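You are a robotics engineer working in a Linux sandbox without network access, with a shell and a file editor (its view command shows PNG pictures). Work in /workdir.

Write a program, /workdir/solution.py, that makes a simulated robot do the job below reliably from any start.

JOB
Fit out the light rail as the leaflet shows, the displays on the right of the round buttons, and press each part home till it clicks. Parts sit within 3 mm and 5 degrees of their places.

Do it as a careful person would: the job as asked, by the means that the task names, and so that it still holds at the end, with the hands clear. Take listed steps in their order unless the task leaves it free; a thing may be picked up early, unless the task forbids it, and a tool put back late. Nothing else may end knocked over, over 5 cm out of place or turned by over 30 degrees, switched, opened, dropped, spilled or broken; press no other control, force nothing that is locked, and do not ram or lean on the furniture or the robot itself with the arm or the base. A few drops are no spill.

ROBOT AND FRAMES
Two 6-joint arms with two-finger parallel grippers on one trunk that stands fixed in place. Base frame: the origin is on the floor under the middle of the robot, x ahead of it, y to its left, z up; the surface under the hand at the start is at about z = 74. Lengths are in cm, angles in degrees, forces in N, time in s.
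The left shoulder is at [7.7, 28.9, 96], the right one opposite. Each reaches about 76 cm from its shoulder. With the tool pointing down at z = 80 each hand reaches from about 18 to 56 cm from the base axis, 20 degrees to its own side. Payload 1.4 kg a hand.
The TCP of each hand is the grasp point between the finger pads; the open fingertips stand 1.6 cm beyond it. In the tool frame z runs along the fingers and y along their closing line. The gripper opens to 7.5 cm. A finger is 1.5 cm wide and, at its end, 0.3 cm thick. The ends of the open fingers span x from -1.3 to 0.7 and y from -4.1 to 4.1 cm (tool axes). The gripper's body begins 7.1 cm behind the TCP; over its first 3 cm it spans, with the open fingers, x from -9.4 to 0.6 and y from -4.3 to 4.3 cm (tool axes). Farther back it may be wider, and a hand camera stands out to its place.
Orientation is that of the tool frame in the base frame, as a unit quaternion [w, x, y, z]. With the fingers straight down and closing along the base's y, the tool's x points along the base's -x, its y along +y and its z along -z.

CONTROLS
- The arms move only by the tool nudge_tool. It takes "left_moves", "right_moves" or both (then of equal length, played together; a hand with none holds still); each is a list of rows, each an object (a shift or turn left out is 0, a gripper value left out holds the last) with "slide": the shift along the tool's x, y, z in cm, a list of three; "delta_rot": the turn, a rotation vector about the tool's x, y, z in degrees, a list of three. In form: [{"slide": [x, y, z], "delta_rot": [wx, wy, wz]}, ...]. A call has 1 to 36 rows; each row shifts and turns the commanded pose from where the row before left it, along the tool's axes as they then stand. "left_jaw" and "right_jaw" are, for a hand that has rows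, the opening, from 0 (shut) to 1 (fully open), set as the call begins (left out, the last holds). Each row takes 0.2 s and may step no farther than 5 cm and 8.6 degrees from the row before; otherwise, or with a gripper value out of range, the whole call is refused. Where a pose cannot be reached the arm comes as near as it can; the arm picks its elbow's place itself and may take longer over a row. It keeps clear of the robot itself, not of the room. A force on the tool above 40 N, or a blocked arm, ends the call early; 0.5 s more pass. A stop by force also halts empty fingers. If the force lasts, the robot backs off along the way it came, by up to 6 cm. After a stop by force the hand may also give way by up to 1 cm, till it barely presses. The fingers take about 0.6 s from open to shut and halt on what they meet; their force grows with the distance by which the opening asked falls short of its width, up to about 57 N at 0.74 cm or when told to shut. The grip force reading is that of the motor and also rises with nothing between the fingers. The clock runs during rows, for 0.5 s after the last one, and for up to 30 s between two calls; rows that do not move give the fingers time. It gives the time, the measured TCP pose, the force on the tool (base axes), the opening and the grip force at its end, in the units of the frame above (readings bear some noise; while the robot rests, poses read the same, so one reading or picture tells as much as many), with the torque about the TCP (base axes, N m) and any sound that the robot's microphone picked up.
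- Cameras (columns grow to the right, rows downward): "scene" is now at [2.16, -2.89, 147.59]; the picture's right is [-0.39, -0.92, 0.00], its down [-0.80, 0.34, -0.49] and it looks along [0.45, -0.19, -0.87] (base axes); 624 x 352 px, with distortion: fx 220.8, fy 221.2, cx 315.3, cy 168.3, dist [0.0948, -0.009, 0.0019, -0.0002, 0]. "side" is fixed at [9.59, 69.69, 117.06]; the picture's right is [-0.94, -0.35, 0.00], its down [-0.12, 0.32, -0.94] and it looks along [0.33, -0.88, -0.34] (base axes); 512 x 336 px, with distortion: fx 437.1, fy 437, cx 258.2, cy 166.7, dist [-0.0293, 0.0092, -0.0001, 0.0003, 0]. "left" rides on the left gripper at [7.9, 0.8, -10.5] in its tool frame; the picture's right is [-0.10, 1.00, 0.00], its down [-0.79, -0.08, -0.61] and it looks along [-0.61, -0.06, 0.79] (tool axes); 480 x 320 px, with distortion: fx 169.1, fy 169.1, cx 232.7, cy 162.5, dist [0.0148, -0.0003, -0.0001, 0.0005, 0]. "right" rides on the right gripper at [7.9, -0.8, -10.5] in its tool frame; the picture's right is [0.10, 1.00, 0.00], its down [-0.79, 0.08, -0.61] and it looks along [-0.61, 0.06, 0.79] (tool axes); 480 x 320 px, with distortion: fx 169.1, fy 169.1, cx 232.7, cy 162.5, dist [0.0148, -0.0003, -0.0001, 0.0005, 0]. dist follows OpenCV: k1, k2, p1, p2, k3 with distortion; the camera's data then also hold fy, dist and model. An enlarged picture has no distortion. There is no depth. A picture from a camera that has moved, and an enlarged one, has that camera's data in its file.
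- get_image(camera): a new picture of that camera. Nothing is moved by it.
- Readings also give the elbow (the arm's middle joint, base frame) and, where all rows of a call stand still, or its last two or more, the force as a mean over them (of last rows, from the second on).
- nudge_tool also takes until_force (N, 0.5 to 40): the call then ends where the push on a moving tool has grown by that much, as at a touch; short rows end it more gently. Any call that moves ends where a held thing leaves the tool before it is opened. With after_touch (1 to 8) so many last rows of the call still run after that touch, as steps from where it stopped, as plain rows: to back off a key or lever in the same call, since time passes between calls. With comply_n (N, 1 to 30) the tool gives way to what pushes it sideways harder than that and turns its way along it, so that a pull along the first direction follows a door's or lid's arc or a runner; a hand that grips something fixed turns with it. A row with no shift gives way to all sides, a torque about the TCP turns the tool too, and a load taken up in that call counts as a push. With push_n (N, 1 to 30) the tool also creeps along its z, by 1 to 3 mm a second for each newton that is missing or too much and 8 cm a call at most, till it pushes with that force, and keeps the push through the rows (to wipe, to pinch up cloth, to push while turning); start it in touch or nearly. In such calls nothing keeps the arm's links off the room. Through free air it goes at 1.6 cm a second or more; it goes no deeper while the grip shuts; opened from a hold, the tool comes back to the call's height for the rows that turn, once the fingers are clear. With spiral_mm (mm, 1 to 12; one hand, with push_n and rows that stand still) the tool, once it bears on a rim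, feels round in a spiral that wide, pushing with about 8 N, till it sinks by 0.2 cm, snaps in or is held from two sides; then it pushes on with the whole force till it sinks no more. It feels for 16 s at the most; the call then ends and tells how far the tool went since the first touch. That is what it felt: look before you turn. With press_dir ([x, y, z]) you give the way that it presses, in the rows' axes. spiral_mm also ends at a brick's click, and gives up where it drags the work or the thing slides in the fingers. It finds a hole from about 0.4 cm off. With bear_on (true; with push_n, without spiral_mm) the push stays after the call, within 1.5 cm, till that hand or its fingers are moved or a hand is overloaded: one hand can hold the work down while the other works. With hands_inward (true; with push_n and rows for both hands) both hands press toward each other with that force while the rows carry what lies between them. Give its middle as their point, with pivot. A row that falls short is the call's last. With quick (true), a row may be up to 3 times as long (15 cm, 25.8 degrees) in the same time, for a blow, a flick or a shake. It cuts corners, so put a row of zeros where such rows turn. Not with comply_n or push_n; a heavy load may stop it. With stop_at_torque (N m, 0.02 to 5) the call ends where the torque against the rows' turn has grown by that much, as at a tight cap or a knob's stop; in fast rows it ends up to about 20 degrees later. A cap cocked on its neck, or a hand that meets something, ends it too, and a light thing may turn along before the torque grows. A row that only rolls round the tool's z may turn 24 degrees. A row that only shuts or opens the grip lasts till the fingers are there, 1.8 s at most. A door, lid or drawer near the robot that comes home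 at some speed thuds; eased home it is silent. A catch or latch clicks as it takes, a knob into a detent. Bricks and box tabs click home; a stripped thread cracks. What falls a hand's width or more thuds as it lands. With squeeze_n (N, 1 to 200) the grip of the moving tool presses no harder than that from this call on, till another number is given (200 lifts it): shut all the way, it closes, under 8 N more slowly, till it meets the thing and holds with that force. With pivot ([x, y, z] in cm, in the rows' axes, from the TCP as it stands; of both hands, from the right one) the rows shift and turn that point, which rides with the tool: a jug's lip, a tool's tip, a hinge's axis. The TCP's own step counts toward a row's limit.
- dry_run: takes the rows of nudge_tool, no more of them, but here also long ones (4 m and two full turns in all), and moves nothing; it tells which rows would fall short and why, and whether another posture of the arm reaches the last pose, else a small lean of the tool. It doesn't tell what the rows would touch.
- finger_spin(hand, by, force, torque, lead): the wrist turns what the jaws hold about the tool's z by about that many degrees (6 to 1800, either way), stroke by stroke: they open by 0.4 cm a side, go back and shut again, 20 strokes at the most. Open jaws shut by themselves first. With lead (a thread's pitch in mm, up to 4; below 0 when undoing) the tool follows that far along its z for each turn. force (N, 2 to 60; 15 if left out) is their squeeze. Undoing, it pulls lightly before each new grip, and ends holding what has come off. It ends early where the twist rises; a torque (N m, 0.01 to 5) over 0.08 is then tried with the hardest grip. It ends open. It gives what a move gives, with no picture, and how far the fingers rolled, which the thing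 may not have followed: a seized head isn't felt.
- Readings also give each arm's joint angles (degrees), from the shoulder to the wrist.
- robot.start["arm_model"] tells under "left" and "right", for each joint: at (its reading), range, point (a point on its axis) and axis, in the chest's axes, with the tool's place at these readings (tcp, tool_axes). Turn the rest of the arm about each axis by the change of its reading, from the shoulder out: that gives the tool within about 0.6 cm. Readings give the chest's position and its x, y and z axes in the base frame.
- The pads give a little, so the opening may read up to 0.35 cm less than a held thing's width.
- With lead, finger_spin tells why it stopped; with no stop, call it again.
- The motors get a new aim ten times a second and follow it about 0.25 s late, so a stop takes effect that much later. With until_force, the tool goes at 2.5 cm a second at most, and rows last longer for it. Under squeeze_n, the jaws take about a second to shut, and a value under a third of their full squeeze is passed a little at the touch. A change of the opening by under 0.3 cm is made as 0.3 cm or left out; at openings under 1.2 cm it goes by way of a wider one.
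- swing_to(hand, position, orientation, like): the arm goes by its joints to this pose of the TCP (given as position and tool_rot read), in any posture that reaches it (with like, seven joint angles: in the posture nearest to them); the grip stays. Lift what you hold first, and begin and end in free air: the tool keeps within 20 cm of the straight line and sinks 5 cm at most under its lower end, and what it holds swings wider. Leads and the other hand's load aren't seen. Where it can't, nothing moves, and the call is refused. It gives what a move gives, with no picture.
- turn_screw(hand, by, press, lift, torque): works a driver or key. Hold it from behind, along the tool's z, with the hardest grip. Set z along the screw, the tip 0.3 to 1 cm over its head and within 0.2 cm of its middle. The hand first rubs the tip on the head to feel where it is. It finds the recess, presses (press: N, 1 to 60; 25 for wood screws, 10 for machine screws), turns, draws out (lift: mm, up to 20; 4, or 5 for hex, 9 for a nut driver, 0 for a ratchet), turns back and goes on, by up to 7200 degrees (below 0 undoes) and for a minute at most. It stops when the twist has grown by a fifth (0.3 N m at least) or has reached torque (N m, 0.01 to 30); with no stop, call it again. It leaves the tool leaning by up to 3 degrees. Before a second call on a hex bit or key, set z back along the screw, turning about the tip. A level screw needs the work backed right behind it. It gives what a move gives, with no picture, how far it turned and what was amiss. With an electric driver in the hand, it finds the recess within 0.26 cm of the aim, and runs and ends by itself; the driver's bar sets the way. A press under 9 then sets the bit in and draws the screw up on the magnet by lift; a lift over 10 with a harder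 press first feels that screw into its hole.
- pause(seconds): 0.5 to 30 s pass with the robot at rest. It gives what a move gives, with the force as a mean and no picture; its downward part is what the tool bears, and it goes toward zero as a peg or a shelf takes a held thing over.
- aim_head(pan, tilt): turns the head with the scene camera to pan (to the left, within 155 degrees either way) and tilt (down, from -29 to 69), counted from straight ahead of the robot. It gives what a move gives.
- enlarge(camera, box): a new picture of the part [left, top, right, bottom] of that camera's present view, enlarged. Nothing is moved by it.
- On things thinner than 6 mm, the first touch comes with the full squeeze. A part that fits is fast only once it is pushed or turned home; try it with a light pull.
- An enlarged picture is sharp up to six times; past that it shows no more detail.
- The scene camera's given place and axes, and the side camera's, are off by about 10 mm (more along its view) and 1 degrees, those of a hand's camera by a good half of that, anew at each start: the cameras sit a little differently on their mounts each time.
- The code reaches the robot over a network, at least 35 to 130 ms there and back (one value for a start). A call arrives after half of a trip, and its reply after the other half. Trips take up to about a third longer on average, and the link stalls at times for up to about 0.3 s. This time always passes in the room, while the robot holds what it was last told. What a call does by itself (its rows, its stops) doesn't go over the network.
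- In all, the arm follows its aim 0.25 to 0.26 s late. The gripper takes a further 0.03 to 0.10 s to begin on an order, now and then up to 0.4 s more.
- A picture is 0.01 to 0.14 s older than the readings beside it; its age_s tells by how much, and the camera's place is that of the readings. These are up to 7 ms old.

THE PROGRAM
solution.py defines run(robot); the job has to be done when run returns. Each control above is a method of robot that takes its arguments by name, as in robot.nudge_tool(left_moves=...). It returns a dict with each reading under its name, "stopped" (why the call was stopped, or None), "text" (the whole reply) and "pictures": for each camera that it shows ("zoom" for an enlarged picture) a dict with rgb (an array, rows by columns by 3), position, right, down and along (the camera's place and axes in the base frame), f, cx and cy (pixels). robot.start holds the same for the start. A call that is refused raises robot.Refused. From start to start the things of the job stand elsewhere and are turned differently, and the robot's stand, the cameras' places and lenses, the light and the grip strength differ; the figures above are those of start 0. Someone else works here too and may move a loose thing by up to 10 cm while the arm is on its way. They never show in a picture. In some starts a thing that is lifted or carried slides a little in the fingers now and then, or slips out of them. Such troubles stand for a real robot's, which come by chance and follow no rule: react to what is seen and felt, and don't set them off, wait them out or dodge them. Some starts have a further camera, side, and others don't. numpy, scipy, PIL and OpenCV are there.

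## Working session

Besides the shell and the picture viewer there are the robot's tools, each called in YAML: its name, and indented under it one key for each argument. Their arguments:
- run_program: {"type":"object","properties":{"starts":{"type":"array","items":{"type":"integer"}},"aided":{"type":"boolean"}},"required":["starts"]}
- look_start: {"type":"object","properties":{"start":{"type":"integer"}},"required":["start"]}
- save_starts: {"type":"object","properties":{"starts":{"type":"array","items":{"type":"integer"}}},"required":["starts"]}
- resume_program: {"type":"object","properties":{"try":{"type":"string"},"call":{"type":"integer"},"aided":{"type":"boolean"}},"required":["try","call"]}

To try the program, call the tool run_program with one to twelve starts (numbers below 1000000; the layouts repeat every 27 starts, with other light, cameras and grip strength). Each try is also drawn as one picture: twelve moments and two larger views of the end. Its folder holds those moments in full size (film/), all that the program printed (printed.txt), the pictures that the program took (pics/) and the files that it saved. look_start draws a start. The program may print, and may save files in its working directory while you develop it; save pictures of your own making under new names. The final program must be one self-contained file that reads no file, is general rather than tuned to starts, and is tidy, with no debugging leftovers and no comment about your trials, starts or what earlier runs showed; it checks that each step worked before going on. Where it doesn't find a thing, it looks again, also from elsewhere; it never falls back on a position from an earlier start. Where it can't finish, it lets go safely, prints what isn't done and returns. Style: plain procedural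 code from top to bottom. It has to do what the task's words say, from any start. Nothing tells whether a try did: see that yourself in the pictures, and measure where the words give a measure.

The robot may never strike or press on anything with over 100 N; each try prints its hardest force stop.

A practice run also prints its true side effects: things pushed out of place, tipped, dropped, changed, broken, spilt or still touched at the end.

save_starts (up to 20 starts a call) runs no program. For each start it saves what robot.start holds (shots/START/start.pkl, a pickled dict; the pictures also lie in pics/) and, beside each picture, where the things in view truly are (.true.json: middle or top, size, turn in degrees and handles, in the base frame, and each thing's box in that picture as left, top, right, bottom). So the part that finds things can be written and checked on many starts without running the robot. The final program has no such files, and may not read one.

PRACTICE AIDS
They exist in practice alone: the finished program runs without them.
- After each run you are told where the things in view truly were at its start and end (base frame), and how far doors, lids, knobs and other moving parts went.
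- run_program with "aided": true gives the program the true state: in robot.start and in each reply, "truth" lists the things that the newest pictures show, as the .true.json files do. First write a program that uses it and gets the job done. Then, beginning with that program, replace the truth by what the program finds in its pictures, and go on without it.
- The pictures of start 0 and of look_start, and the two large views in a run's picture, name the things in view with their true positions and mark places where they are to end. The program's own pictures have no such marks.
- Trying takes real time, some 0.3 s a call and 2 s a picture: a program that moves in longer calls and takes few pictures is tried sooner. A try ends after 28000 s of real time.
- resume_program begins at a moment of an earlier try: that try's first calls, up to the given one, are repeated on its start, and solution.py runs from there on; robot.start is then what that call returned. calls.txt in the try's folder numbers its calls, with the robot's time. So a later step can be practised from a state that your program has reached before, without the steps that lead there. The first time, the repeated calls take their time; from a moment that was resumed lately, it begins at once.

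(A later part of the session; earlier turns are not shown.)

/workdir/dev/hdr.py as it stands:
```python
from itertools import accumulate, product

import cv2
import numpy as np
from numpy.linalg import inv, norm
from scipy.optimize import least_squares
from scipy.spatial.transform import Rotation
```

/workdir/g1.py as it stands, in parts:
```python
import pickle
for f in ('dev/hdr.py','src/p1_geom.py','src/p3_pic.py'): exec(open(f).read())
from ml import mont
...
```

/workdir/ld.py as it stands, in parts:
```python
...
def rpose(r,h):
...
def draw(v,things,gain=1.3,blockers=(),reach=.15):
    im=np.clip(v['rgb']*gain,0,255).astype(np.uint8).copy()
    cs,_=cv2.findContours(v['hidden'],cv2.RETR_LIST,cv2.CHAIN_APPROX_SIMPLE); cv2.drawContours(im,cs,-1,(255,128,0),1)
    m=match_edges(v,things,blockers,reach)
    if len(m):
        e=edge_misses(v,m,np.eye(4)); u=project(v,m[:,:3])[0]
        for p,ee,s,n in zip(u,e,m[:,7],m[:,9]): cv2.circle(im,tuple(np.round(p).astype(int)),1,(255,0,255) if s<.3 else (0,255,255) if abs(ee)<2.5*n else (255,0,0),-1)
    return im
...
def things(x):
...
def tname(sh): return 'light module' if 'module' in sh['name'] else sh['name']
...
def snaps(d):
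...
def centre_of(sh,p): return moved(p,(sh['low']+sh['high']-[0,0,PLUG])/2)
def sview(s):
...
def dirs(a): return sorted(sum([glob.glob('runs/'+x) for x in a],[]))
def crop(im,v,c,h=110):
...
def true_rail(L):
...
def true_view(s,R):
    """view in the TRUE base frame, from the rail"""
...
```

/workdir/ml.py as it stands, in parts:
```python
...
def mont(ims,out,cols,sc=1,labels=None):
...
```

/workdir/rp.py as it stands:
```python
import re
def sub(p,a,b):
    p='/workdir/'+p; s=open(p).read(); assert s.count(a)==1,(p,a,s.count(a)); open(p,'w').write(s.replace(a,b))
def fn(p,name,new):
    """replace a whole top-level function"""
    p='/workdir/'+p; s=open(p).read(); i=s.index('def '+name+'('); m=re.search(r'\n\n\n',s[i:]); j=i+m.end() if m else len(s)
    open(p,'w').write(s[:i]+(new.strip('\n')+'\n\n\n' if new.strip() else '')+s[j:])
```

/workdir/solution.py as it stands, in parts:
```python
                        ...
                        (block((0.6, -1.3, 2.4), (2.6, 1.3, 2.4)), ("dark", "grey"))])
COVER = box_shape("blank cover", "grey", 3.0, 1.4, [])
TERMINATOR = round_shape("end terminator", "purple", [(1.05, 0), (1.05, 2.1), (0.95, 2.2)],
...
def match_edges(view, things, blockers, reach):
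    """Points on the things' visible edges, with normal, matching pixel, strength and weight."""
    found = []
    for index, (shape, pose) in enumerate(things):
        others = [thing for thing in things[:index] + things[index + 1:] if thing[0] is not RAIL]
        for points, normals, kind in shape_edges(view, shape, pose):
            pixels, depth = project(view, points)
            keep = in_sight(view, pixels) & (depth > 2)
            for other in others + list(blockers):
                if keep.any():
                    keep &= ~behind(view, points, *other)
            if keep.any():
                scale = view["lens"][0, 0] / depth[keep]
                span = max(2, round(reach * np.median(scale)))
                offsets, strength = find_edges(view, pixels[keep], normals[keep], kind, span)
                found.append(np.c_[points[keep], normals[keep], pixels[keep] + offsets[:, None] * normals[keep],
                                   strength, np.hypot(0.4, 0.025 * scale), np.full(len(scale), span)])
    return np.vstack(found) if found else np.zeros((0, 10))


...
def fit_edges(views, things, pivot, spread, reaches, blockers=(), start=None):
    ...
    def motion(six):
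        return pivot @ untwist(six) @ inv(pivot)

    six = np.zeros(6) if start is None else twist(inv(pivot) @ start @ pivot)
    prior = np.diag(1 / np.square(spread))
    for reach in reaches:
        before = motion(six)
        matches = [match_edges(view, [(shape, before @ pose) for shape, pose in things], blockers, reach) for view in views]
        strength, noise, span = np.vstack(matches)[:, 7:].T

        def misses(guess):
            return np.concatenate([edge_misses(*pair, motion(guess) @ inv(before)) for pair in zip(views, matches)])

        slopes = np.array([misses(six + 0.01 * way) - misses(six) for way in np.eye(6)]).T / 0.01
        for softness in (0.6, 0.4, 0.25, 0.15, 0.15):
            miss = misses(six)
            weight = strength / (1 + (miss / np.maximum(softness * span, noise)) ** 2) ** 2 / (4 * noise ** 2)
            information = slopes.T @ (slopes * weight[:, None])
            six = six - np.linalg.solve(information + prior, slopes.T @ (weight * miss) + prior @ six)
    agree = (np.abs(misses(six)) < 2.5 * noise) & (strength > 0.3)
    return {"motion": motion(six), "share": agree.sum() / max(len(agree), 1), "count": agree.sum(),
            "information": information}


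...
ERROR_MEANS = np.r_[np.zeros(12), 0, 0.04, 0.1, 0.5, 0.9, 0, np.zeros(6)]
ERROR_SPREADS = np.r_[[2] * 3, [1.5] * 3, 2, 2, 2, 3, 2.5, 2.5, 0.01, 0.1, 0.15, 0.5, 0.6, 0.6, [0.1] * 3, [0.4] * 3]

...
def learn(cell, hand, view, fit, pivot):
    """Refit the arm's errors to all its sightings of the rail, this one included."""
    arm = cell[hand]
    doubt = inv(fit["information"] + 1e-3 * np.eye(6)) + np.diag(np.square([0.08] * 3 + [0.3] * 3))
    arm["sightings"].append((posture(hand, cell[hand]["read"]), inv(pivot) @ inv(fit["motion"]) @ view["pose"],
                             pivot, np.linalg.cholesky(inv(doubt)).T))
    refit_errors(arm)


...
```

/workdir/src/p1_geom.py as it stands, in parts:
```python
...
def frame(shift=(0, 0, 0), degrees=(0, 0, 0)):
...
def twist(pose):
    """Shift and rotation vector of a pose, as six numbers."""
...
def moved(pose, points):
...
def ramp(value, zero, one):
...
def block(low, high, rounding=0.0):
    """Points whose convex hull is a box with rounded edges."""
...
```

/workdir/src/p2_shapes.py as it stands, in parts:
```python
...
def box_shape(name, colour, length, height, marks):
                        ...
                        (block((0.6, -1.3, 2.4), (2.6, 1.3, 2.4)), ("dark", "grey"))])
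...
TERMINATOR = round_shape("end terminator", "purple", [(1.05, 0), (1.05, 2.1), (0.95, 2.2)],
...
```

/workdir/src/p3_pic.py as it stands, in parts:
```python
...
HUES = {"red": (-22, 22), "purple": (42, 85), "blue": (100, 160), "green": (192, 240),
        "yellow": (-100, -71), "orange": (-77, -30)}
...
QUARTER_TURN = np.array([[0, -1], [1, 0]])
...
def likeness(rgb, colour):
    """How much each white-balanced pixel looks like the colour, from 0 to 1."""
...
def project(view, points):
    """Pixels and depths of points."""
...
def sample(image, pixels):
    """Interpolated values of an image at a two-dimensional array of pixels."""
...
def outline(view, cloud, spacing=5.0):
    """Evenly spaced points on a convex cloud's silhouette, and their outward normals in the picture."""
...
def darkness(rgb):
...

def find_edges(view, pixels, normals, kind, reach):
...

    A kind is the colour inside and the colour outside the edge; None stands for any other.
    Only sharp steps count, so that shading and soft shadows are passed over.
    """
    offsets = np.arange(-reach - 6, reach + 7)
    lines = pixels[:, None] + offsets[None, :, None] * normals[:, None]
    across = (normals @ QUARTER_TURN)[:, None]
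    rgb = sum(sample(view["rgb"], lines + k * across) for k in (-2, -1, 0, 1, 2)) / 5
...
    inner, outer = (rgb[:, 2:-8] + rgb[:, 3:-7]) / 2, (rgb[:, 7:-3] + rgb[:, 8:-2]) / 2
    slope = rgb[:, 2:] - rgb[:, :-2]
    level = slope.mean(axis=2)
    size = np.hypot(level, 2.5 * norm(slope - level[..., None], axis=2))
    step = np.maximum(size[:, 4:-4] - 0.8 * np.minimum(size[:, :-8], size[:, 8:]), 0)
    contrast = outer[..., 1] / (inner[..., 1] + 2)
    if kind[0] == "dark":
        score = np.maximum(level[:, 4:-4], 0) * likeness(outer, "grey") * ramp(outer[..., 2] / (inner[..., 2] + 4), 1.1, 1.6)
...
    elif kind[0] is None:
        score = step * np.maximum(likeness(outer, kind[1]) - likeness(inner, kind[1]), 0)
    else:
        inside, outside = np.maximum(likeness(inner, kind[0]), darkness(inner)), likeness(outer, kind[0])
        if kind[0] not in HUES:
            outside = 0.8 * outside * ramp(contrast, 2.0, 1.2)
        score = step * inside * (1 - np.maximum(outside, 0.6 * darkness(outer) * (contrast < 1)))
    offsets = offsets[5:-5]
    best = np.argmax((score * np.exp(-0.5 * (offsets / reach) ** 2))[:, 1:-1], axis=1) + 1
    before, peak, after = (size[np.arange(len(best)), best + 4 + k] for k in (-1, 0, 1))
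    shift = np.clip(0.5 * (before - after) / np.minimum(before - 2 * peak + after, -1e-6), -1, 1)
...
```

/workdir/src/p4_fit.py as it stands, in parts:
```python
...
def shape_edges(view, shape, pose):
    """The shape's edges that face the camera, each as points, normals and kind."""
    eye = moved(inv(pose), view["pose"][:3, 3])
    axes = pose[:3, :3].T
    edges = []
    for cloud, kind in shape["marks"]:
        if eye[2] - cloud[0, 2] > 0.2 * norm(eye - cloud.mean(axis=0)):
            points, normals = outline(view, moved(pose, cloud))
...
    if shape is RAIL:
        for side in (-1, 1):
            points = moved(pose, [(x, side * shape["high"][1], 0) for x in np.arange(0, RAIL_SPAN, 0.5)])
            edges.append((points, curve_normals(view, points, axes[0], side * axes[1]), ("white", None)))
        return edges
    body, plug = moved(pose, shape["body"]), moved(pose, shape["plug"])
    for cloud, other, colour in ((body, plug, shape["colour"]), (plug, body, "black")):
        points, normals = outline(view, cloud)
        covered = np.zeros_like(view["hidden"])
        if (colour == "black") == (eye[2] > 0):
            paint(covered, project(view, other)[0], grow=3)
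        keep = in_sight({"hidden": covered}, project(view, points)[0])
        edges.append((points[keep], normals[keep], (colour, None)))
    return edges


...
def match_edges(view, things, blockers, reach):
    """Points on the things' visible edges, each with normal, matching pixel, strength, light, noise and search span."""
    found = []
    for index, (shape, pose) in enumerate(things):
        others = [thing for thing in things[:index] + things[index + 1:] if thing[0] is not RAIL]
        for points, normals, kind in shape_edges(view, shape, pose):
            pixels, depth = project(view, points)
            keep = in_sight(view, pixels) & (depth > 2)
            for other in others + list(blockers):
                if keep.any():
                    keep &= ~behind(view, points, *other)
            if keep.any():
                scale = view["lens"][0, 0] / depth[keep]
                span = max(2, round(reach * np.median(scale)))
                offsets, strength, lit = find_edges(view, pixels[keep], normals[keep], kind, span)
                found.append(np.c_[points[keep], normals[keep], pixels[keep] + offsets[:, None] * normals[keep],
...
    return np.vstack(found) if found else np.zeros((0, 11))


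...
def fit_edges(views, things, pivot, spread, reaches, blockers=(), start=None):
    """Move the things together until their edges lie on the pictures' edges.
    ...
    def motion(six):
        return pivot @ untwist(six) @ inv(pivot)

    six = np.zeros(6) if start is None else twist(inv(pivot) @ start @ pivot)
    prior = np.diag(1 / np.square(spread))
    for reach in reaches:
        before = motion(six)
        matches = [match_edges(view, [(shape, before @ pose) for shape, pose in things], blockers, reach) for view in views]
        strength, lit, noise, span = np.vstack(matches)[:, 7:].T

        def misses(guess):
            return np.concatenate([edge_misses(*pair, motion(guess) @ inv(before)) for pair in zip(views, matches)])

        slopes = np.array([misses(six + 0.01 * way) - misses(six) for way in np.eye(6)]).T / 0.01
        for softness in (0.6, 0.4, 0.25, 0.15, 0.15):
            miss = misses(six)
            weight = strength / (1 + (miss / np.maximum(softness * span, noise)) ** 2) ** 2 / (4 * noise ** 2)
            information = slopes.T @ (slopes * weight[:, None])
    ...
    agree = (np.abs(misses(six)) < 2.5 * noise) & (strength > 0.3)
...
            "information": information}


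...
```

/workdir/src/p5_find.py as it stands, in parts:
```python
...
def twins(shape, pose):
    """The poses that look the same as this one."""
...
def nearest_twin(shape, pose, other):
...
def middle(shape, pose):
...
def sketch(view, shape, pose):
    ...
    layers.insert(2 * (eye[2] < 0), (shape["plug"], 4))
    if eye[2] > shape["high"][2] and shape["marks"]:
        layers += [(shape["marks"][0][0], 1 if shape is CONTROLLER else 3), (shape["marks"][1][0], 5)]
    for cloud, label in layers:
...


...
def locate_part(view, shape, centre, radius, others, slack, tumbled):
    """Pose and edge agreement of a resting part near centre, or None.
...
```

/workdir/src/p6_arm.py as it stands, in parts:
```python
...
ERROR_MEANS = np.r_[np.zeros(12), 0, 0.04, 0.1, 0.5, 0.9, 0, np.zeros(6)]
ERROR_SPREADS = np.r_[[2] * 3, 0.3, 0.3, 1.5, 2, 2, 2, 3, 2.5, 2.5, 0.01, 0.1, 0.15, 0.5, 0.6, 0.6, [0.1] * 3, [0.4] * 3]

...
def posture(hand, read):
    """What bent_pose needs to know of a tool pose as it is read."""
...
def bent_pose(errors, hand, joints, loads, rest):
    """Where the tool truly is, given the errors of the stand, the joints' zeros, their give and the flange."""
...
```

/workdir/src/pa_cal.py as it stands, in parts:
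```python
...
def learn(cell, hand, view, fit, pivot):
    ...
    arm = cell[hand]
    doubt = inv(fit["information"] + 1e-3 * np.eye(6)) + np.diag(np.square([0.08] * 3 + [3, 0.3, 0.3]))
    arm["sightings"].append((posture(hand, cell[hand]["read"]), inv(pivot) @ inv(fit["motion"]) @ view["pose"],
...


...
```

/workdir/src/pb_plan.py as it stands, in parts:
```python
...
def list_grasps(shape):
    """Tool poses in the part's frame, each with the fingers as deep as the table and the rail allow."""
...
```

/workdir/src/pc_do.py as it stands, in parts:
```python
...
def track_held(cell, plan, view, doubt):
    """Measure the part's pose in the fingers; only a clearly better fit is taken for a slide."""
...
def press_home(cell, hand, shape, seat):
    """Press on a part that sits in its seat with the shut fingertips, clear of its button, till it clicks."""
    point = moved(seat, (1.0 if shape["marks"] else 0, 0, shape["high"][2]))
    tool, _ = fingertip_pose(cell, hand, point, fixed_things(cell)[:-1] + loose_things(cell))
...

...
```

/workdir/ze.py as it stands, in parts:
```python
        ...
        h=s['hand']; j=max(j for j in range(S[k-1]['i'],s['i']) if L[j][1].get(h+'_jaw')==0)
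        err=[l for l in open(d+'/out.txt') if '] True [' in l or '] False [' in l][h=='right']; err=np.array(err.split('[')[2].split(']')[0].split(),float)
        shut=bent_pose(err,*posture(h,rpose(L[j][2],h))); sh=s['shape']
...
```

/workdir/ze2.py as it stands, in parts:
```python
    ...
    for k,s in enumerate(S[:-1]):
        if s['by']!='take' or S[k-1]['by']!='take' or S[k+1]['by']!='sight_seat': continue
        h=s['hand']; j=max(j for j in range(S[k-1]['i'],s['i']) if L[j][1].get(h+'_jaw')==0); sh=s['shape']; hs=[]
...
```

```bash
cd /workdir && python - <<'E'
from rp import *
sub('src/p6_arm.py','np.r_[[2] * 3, [1.5] * 3, 2,','np.r_[[2] * 3, 0.3, 0.3, 1.5, 2,')
sub('src/pa_cal.py','[0.08] * 3 + [0.3] * 3','[0.08] * 3 + [3, 0.3, 0.3]')
sub('src/p2_shapes.py','COVER = box_shape("blank cover", "grey", 3.0, 1.4, [])','''# A cover's glossy rim mirrors the mat, so its top looks a little smaller than it is.
COVER_TOP = block((-1.41, -1.91, 1.31), (1.41, 1.91, 1.31))
COVER = box_shape("blank cover", "grey", 3.0, 1.4, [(COVER_TOP, ("grey", "dark"))])
COVER["body"] = np.vstack([COVER["body"][COVER["body"][:, 2] < 0.5], COVER_TOP])''')
fn('src/p3_pic.py','find_edges','''
def find_edges(view, pixels, normals, kind, reach):
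    """Offset along each normal of the likeliest edge of this kind, its strength, and whether the spot is lit.

    A kind is the colour inside and the colour outside the edge; None stands for any other.
    Only sharp steps count, so that shading and soft shadows are passed over.
    """
    offsets = np.arange(-reach - 6, reach + 7)
    lines = pixels[:, None] + offsets[None, :, None] * normals[:, None]
    across = (normals @ QUARTER_TURN)[:, None]
    rgb = sum(sample(view["rgb"], lines + k * across) for k in (-2, -1, 0, 1, 2)) / 5
    lit = rgb[:, np.abs(offsets) <= 3].max(axis=(1, 2)) > 50
    inner, outer = (rgb[:, 2:-8] + rgb[:, 3:-7]) / 2, (rgb[:, 7:-3] + rgb[:, 8:-2]) / 2
    slope = rgb[:, 2:] - rgb[:, :-2]
    level = slope.mean(axis=2)
    size = np.hypot(level, 2.5 * norm(slope - level[..., None], axis=2))
    step = np.maximum(size[:, 4:-4] - 0.8 * np.minimum(size[:, :-8], size[:, 8:]), 0)
    contrast = outer[..., 1] / (inner[..., 1] + 2)
    if kind[0] == "dark":
        score = np.maximum(level[:, 4:-4], 0) * likeness(outer, "grey") * ramp(outer[..., 2] / (inner[..., 2] + 4), 1.1, 1.6)
    elif kind[1] == "dark":
        score = np.maximum(-level[:, 4:-4], 0) * likeness(inner, "grey")
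    elif kind[0] is None:
        score = step * np.maximum(likeness(outer, kind[1]) - likeness(inner, kind[1]), 0)
    else:
        inside, outside = np.maximum(likeness(inner, kind[0]), darkness(inner)), likeness(outer, kind[0])
        if kind[0] not in HUES:
            outside = 0.8 * outside * ramp(contrast, 2.0, 1.2)
        score = step * inside * (1 - np.maximum(outside, 0.6 * darkness(outer) * (contrast < 1)))
    offsets = offsets[5:-5]
    best = np.argmax((score * np.exp(-0.5 * (offsets / reach) ** 2))[:, 1:-1], axis=1) + 1
    before, peak, after = (size[np.arange(len(best)), best + 4 + k] for k in (-1, 0, 1))
    shift = np.clip(0.5 * (before - after) / np.minimum(before - 2 * peak + after, -1e-6), -1, 1)
    return offsets[best] + shift, ramp(score[np.arange(len(best)), best], 2, 9), lit
''')
sub('src/p4_fit.py','''        if eye[2] - cloud[0, 2] > 0.2 * norm(eye - cloud.mean(axis=0)):
            edges.append((*outline(view, moved(pose, cloud)), kind))
''','''        if eye[2] - cloud[0, 2] > 0.2 * norm(eye - cloud.mean(axis=0)):
            points, normals = outline(view, moved(pose, cloud))
            side_height = ((project(view, points - axes[2])[0] - project(view, points)[0]) * normals).sum(axis=1)
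            keep = (side_height > 4) | (cloud is not COVER_TOP)
            edges.append((points[keep], normals[keep], kind))
''')
sub('src/p4_fit.py','offsets, strength = find_edges','offsets, strength, lit = find_edges')
sub('src/p4_fit.py','strength, np.hypot(0.4, 0.025 * scale), np.full(len(scale), span)])','strength, lit, np.hypot(0.4, 0.025 * scale), np.full(len(scale), span)])')
sub('src/p4_fit.py','np.zeros((0, 10))','np.zeros((0, 11))')
sub('src/p4_fit.py','with normal, matching pixel, strength and weight.','each with normal, matching pixel, strength, light, noise and search span.')
sub('src/p4_fit.py','strength, noise, span = np','strength, lit, noise, span = np')
sub('src/p4_fit.py','''    return {"motion": motion(six), "share": agree.sum() / max(len(agree), 1), "count": agree.sum(),
            "information": information}''','''    against = np.where(lit, 1, 0.2)[~agree].sum()
    return {"motion": motion(six), "share": agree.sum() / (agree.sum() + against + 1), "count": agree.sum(),
            "information": information}''')
sub('ld.py','m[:,7],m[:,8])','m[:,7],m[:,9])')
E
cat > ch.py <<'E'
exec(open("ld.py").read())
# replay the chain inspect -> check -> held -> seat views, against the true held offset
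OUT=[]; trace=lambda *a:OUT.append(a)
ims=[]; import os
for d in dirs(sys.argv[2:]):
    S,L=snaps(d); R=true_rail(L); n9=0
    for k,s in enumerate(S[:-1]):
        if s['by']!='take' or S[k-1]['by']!='take' or S[k+1]['by']!='sight_seat' or sys.argv[1] not in s['name']: continue
        n9+=1
        if n9>5: continue
        h=s['hand']; sh=s['shape']; a,c=S[k-2],S[k-1]; Q=[]
        for q in S[k+1:k+9]:
            if q['by']!='sight_seat' or q['by2']!='line_up': break
            Q.append(q)
        hs=[]
        for q in Q[:4]:
            v,M,f=true_view(q,R); tool=M@q['tool']; T=[t for t in q['truth'] if t['name']==tname(sh)]
            if T and f['share']>.85: hs.append(moved(inv(tool),min(T,key=lambda t:norm(t['centre']-tool[:3,3]))['centre']))
        if not hs: continue
        hs=np.median(hs,0)
        j=max(j for j in range(c['i'],s['i']) if L[j][1].get(h+'_jaw')==0)
        err=[l for l in open(d+'/out.txt') if '] True [' in l or '] False [' in l][h=='right']; err=np.array(err.split('[')[2].split(']')[0].split(),float)
        shut=bent_pose(err,*posture(h,rpose(L[j][2],h)))
        cen=middle(sh,s['part']); cen[2]=75.4
        m=locate_part(sview(a),sh,cen,3,a['others'],.4,False)
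        if m is None: print('none'); continue
        src=nearest_twin(sh,m['pose'],s['part']); e=lambda held:(centre_of(sh,held)-hs)[[0,2]].round(2)
        o=f"{d[-6:]} {s['i']} seen {e(inv(shut)@src)} {m['share']:.2f}"
        f=fit_edges([sview(c)],[(sh,src)],frame(middle(sh,src)),np.array([.15,.15,.25,.3,.3,1.5]),(.4,.25,.15),c['others']); src=f['motion']@src
        o+=f" chk {e(inv(shut)@src)} {f['share']:.2f}"
        G=list_grasps(sh); TW=twins(sh,src); dd=[(norm(twist(inv(t@g)@shut)[3:]),i,jj) for i,t in enumerate(TW) for jj,g in enumerate(G) if (t@g)[:3,2]@shut[:3,2]>.99]; _,i,jj=min(dd)
        held=frame((inv(shut)@TW[i]@G[jj])[:3,3]*[1,0,1])@inv(G[jj]); plan={'hand':h,'part':{'shape':sh},'held':held,'grasp':G[jj]}
        for n,q in enumerate([s]+[q for q in Q if not q['wide']]):
            tool_pose=lambda *a:q['tool']; OUT.clear(); v=sview(q); track_held({},plan,v,.06 if n else .25)
            o+=f" | {e(plan['held'])} p{twist(plan['held']@inv(held))[4]:.0f} {OUT[0][2]:.2f}"+('*' if len(OUT)>1 else '')
            if n in (0,2): ims.append(crop(draw(v,[(sh,q['tool']@plan['held'])],2),v,middle(sh,q['tool']@plan['held']),80))
        print(o.replace('  ',' '))
mont(ims,'v/a.png',8,1.2)
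E
OMP_NUM_THREADS=1 python ch.py cover '009_*'
```

```text
Traceback (most recent call last):
  File "/workdir/ch.py", line 25, in <module>
    m=locate_part(sview(a),sh,cen,3,a['others'],.4,False)
  File "src/p5_find.py", line 138, in locate_part
    found = match_part(masked, shape, centre, radius, rests)
  File "src/p5_find.py", line 114, in match_part
    labels = sketch(near, shape, pose)[border:-border, border:-border]
             ~~~~~~^^^^^^^^^^^^^^^^^^^
  File "src/p5_find.py", line 64, in sketch
    layers += [(shape["marks"][0][0], 1 if shape is CONTROLLER else 3), (shape["marks"][1][0], 5)]
                                                                         ~~~~~~~~~~~~~~^^^
IndexError: list index out of range
```

View /workdir/v/a.png

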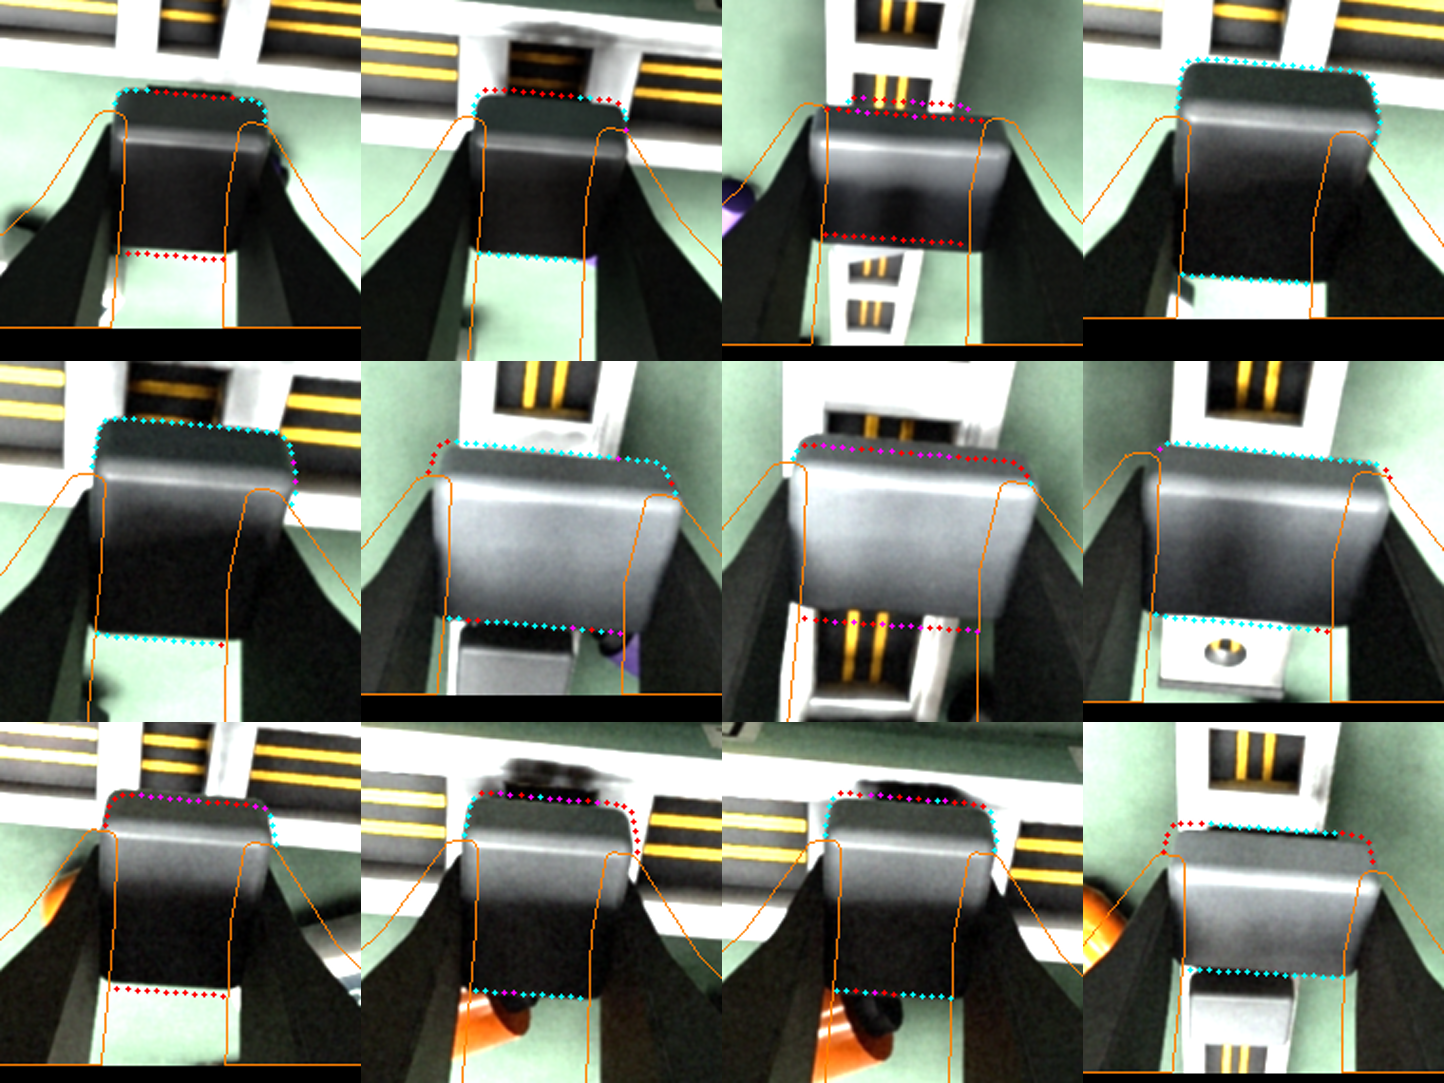

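```bash
cd /workdir && python - <<'E'
from rp import *
sub('src/p5_find.py','and shape["marks"]:','and len(shape["marks"]) == 2:')
sub('src/pc_do.py','1.0 if shape["marks"] else 0','1.0 if len(shape["marks"]) == 2 else 0')
E
OMP_NUM_THREADS=1 python ch.py cover '009_*'
```

```text
start3 69 seen [-0.01 0.2 ] 0.90 chk [0.04 0.05] 0.87 | [0.06 0.03] p-1 0.91 | [0.06 0.02] p-1 0.78 | [0.06 0.03] p-1 0.88 | [0.06 0.02] p-1 0.95 | [0.07 0.02] p-1 0.91
start3 168 seen [-0.16 0.43] 0.91 chk [-0.06 0.09] 0.91 | [-0.13 0.15] p-3 0.97 | [-0.13 0.12] p-3 0.91 | [-0.11 0.11] p-3 0.85 | [-0.1  0.09] p-3 0.86
start3 208 seen [0.25 0.45] 0.70 chk [0.2 0.31] 0.71 | [0.19 0.47] p0 0.90 | [ 0.35 -0.15] p-24 0.39* | [ 0.35 -0.16] p-24 0.79 | [0.54 0.06] p-27 0.62* | [ 0.56 -0.15] p-29 0.63*
start5 96 seen [0.17 0.28] 0.85 chk [0.1 0.05] 0.81 | [ 0.05 -0.03] p0 0.87 | [ 0.04 -0.03] p0 0.73 | [ 0.05 -0.03] p0 0.72 | [ 0.13 -0.17] p2 0.69* | [ 0.13 -0.18] p2 0.88
start5 163 seen [-0.01 0.54] 0.77 chk [-0.17 0.36] 0.74 | [-0.17 0.12] p1 0.95 | [-0.14 0.12] p1 0.97 | [-0.14 0.1 ] p1 0.96 | [-0.13 0.06] p1 0.96
start5 236 seen [-0.15 0.31] 0.79 chk [-0.09 0.33] 0.74 | [-0.09 -0.02] p0 0.96 | [-0.08 -0.01] p0 0.97 | [-0.06 -0.03] p0 0.97 | [-0.04 -0.04] p0 0.95 | [-0.04 -0.05] p-0 0.94
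start5 310 seen [-0.35 0.49] 0.75 chk [-0.21 0.41] 0.85 | [-0.07 0.07] p0 0.94 | [-0.03 0.05] p0 0.98 | [-0.01 0.02] p0 0.95 | [0.01 0. ] p-0 0.97
start6 50 seen [0.14 0.21] 0.68 chk [0.2 0.17] 0.82 | [-0.01 0.1 ] p-2 0.96 | [-0.01 0.1 ] p-2 0.92 | [0.  0.09] p-3 0.91 | [0.01 0.09] p-3 0.88 | [0.02 0.08] p-3 0.91
start6 93 seen [-0.1  0.16] 0.87 chk [-0.08 0.13] 0.83 | [-0.11 0.04] p-3 0.79 | [-0.15 0.04] p-3 0.80 | [-0.15 0.05] p-3 0.88 | [-0.15 0.06] p-3 0.92 | [-0.16 0.06] p-3 0.75
start6 156 seen [0.07 0.8 ] 0.78 chk [0.06 0.82] 0.54 | [-0.25 0.32] p-5 0.54* | [-0.26 0.33] p-5 0.83 | [-0.27 0.32] p-5 0.94 | [-0.27 0.32] p-5 0.92 | [-0.27 0.32] p-5 0.94
start9 64 seen [0.02 1.22] 0.76 chk [-0.16 1.04] 0.47 | [-0.11 0.14] p-1 0.52* | [-0.1  0.14] p-1 0.80 | [-0.09 0.13] p-1 0.86 | [-0.1  0.13] p-1 0.77
start9 102 seen [-0.21 0.79] 0.73 chk [-0.33 0.4 ] 0.71 | [-0.2  0.12] p-4 0.90 | [-0.21 0.11] p-3 0.74 | [-0.19 0.11] p-4 0.96 | [-0.19 0.1 ] p-4 0.93
start9 181 seen [-0.24 0.78] 0.79 chk [-0.4  0.45] 0.74 | [-0.25 0.1 ] p-4 0.93 | [-0.03 -0.17] p1 0.57* | [-0.04 -0.17] p1 0.88 | [-0.03 -0.18] p1 0.96
start9 241 seen [-0.19 0.83] 0.98 chk [-0.41 0.48] 0.89 | [-0.21 0.15] p-3 0.93 | [-0.21 0.14] p-3 0.76 | [ 0.04 -0.16] p1 0.68* | [ 0.05 -0.16] p1 0.97 | [ 0.05 -0.16] p1 0.98
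start9 304 seen [-0.09 0.71] 0.98 chk [-0.21 0.43] 0.85 | [ 0.08 -0.3 ] p4 0.69* | [ 0.14 -0.26] p3 0.82 | [ 0.1 -0.3] p3 0.98 | [ 0.11 -0.31] p3 0.91 | [ 0.15 -0.29] p3 0.76
```

View /workdir/v/a.png

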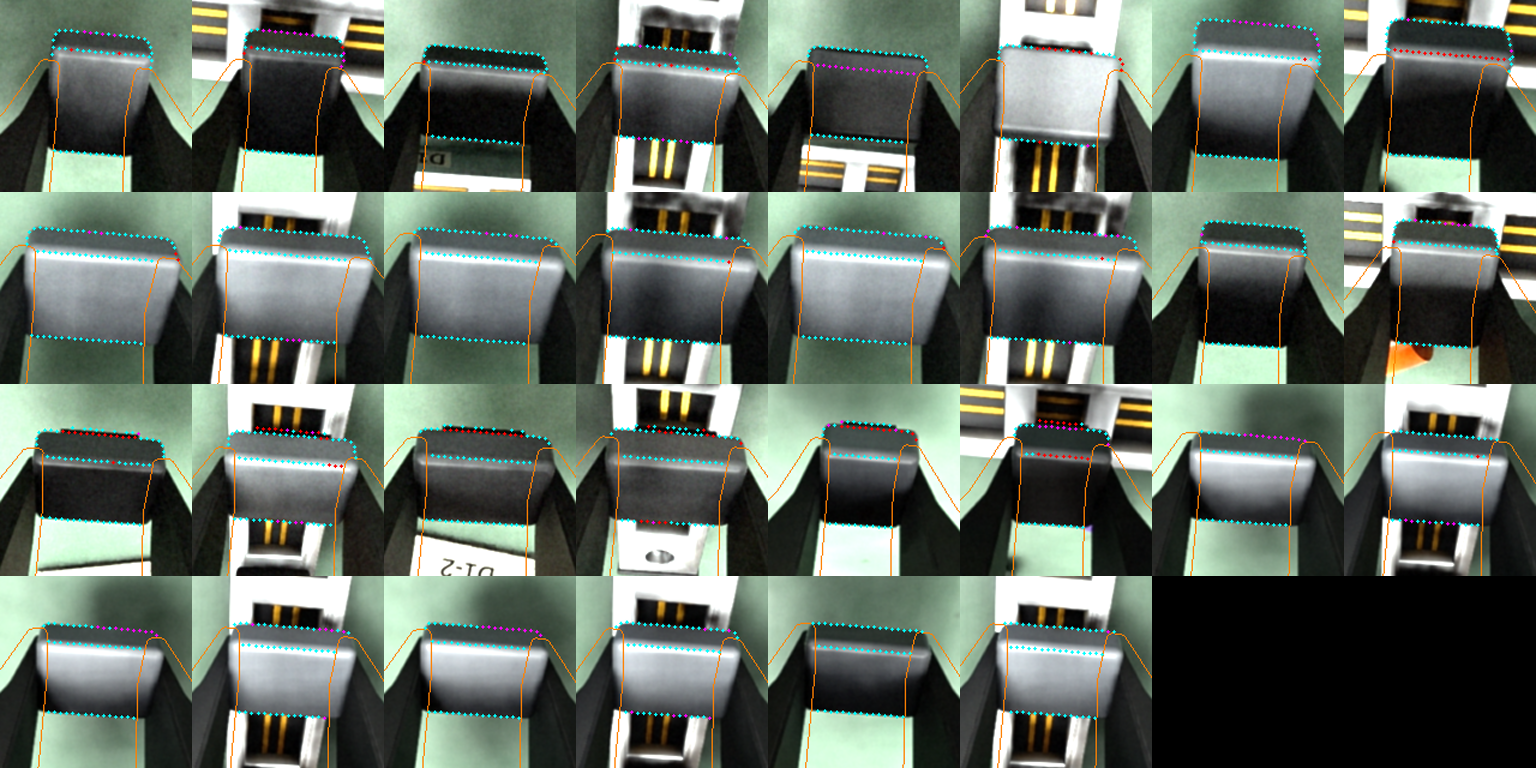

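```bash
cd /workdir && cat > tt.py <<'E'
# tt.py run a b : truth of the part nearest to the moving hand, call by call
from ld import *
L=pickle.load(open('runs/'+sys.argv[1]+'/log.pkl','rb'))[1]
for i in range(int(sys.argv[2]),int(sys.argv[3])+1):
    n,k,x=L[i-1]
    if n!='nudge_tool' or isinstance(x,str) or not things(x): continue
    h='left' if 'left_moves' in k else 'right'; T=rpose(x,h); t=min(things(x),key=lambda t:norm(t['centre']-T[:3,3]))
    print(i,h[0],len(k[h+'_moves']),{a:b for a,b in k.items() if a in('push_n','spiral_mm')} or '',t['name'][:6],t['centre'],t['yaw'],t['tilt'],'in tool',moved(inv(T),t['centre']).round(1),'pitch',round(np.degrees(np.arctan2(T[2,0],-T[2,2]))),x[h+'_gripper_width'],x[h+'_wrist_force'],x.get('heard',''))
E
python tt.py 009_start3 203 236
```

```text
203 r 4  blank  [34.8, -22.9, 75.3] -180.0 49 in tool [-0.5 -0.1  3.4] pitch 2 5.69 [-0.8, 1.1, 1.5] 
204 r 5  blank  [34.8, -22.9, 75.3] -180.0 49 in tool [-0.5 -0.1  1.1] pitch 3 5.69 [0.8, 0.1, 1.4] 
205 r 2  blank  [34.7, -22.8, 75.3] -178.0 50 in tool [-0.4  0.   1.1] pitch 3 3.91 [0.0, 0.1, 1.5] 
206 r 4  blank  [34.7, -22.8, 76.7] -179.0 50 in tool [-0.3  0.1  1. ] pitch 3 3.91 [-0.5, -0.5, -0.1] 
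207 r 4  blank  [34.9, -22.7, 80.8] -179.0 50 in tool [-0.3  0.2  1.1] pitch 2 3.91 [0.0, 0.3, -1.4] 
209 r 15  blank  [43.0, -20.5, 83.9] 91.0 51 in tool [ 0.1 -0.1  0.9] pitch 0 3.91 [-2.2, -0.7, 0.6] 
212 r 6  blank  [43.0, -21.0, 79.1] 90.0 34 in tool [-0.1 -0.   1. ] pitch 17 3.91 [-0.4, -0.1, 0.2] 
215 r 3  blank  [43.0, -20.9, 77.9] 91.0 34 in tool [-0.1  0.   1. ] pitch 17 3.91 [-1.5, 0.3, 1.0] 
218 r 2  blank  [42.9, -20.8, 77.7] 91.0 34 in tool [-0.1 -0.   1.1] pitch 18 3.91 [2.3, -0.4, -0.5] 
221 r 2  blank  [43.2, -20.8, 77.9] 91.0 34 in tool [-0.1  0.   1.1] pitch 18 3.91 [0.4, -0.5, -0.2] 
224 r 8 {'push_n': 16} blank  [43.2, -20.8, 77.8] 90.0 32 in tool [-0.2  0.1  0.8] pitch 19 3.91 [0.3, -7.4, 16.7] 
225 r 8 {'push_n': 26, 'spiral_mm': 6} blank  [43.0, -20.2, 77.3] 91.0 24 in tool [-0.3  0.1  0.9] pitch 27 3.91 [1.3, -1.9, 3.2] 
226 r 8 {'push_n': 30} blank  [43.0, -20.3, 77.2] 90.0 21 in tool [-0.1  0.4  0.3] pitch 30 3.91 [-4.0, -20.1, 28.9] 
229 r 2  blank  [43.0, -20.6, 76.8] 91.0 0 in tool [-1.   0.6  0.9] pitch 31 4.89 [-0.2, -2.3, 1.8] 
230 r 5  blank  [43.0, -20.6, 76.8] 91.0 0 in tool [-2.1  0.8  5.6] pitch 31 4.9 [-1.1, -0.9, -1.2] 
231 r 5  blank  [43.0, -20.6, 76.8] 91.0 0 in tool [-3.4  0.9 10.7] pitch 31 4.9 [0.2, 0.8, -0.8] 
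232 r 2  blank  [43.0, -20.6, 76.8] 91.0 0 in tool [-3.4  0.9 10.8] pitch 30 0.0 [1.1, 0.2, -0.2] 
233 r 6  blank  [43.0, -20.6, 76.8] 91.0 0 in tool [-0.4  0.5  7.3] pitch 0 0.0 [1.6, -0.1, -1.4] 
234 r 4  blank  [43.0, -20.6, 76.8] 91.0 0 in tool [-0.5  0.3  3.1] pitch -1 0.0 [-0.8, -1.0, 1.4] 
235 r 8 {'push_n': 22} blank  [43.0, -20.6, 76.7] 90.0 1 in tool [-0.5  0.3  2.4] pitch 0 0.0 [-1.7, -3.4, 20.8] snap
236 r 5  blank  [43.0, -20.6, 76.7] 91.0 0 in tool [-0.4  0.4  6.5] pitch -1 0.0 [-2.0, -1.5, -0.2] 
```

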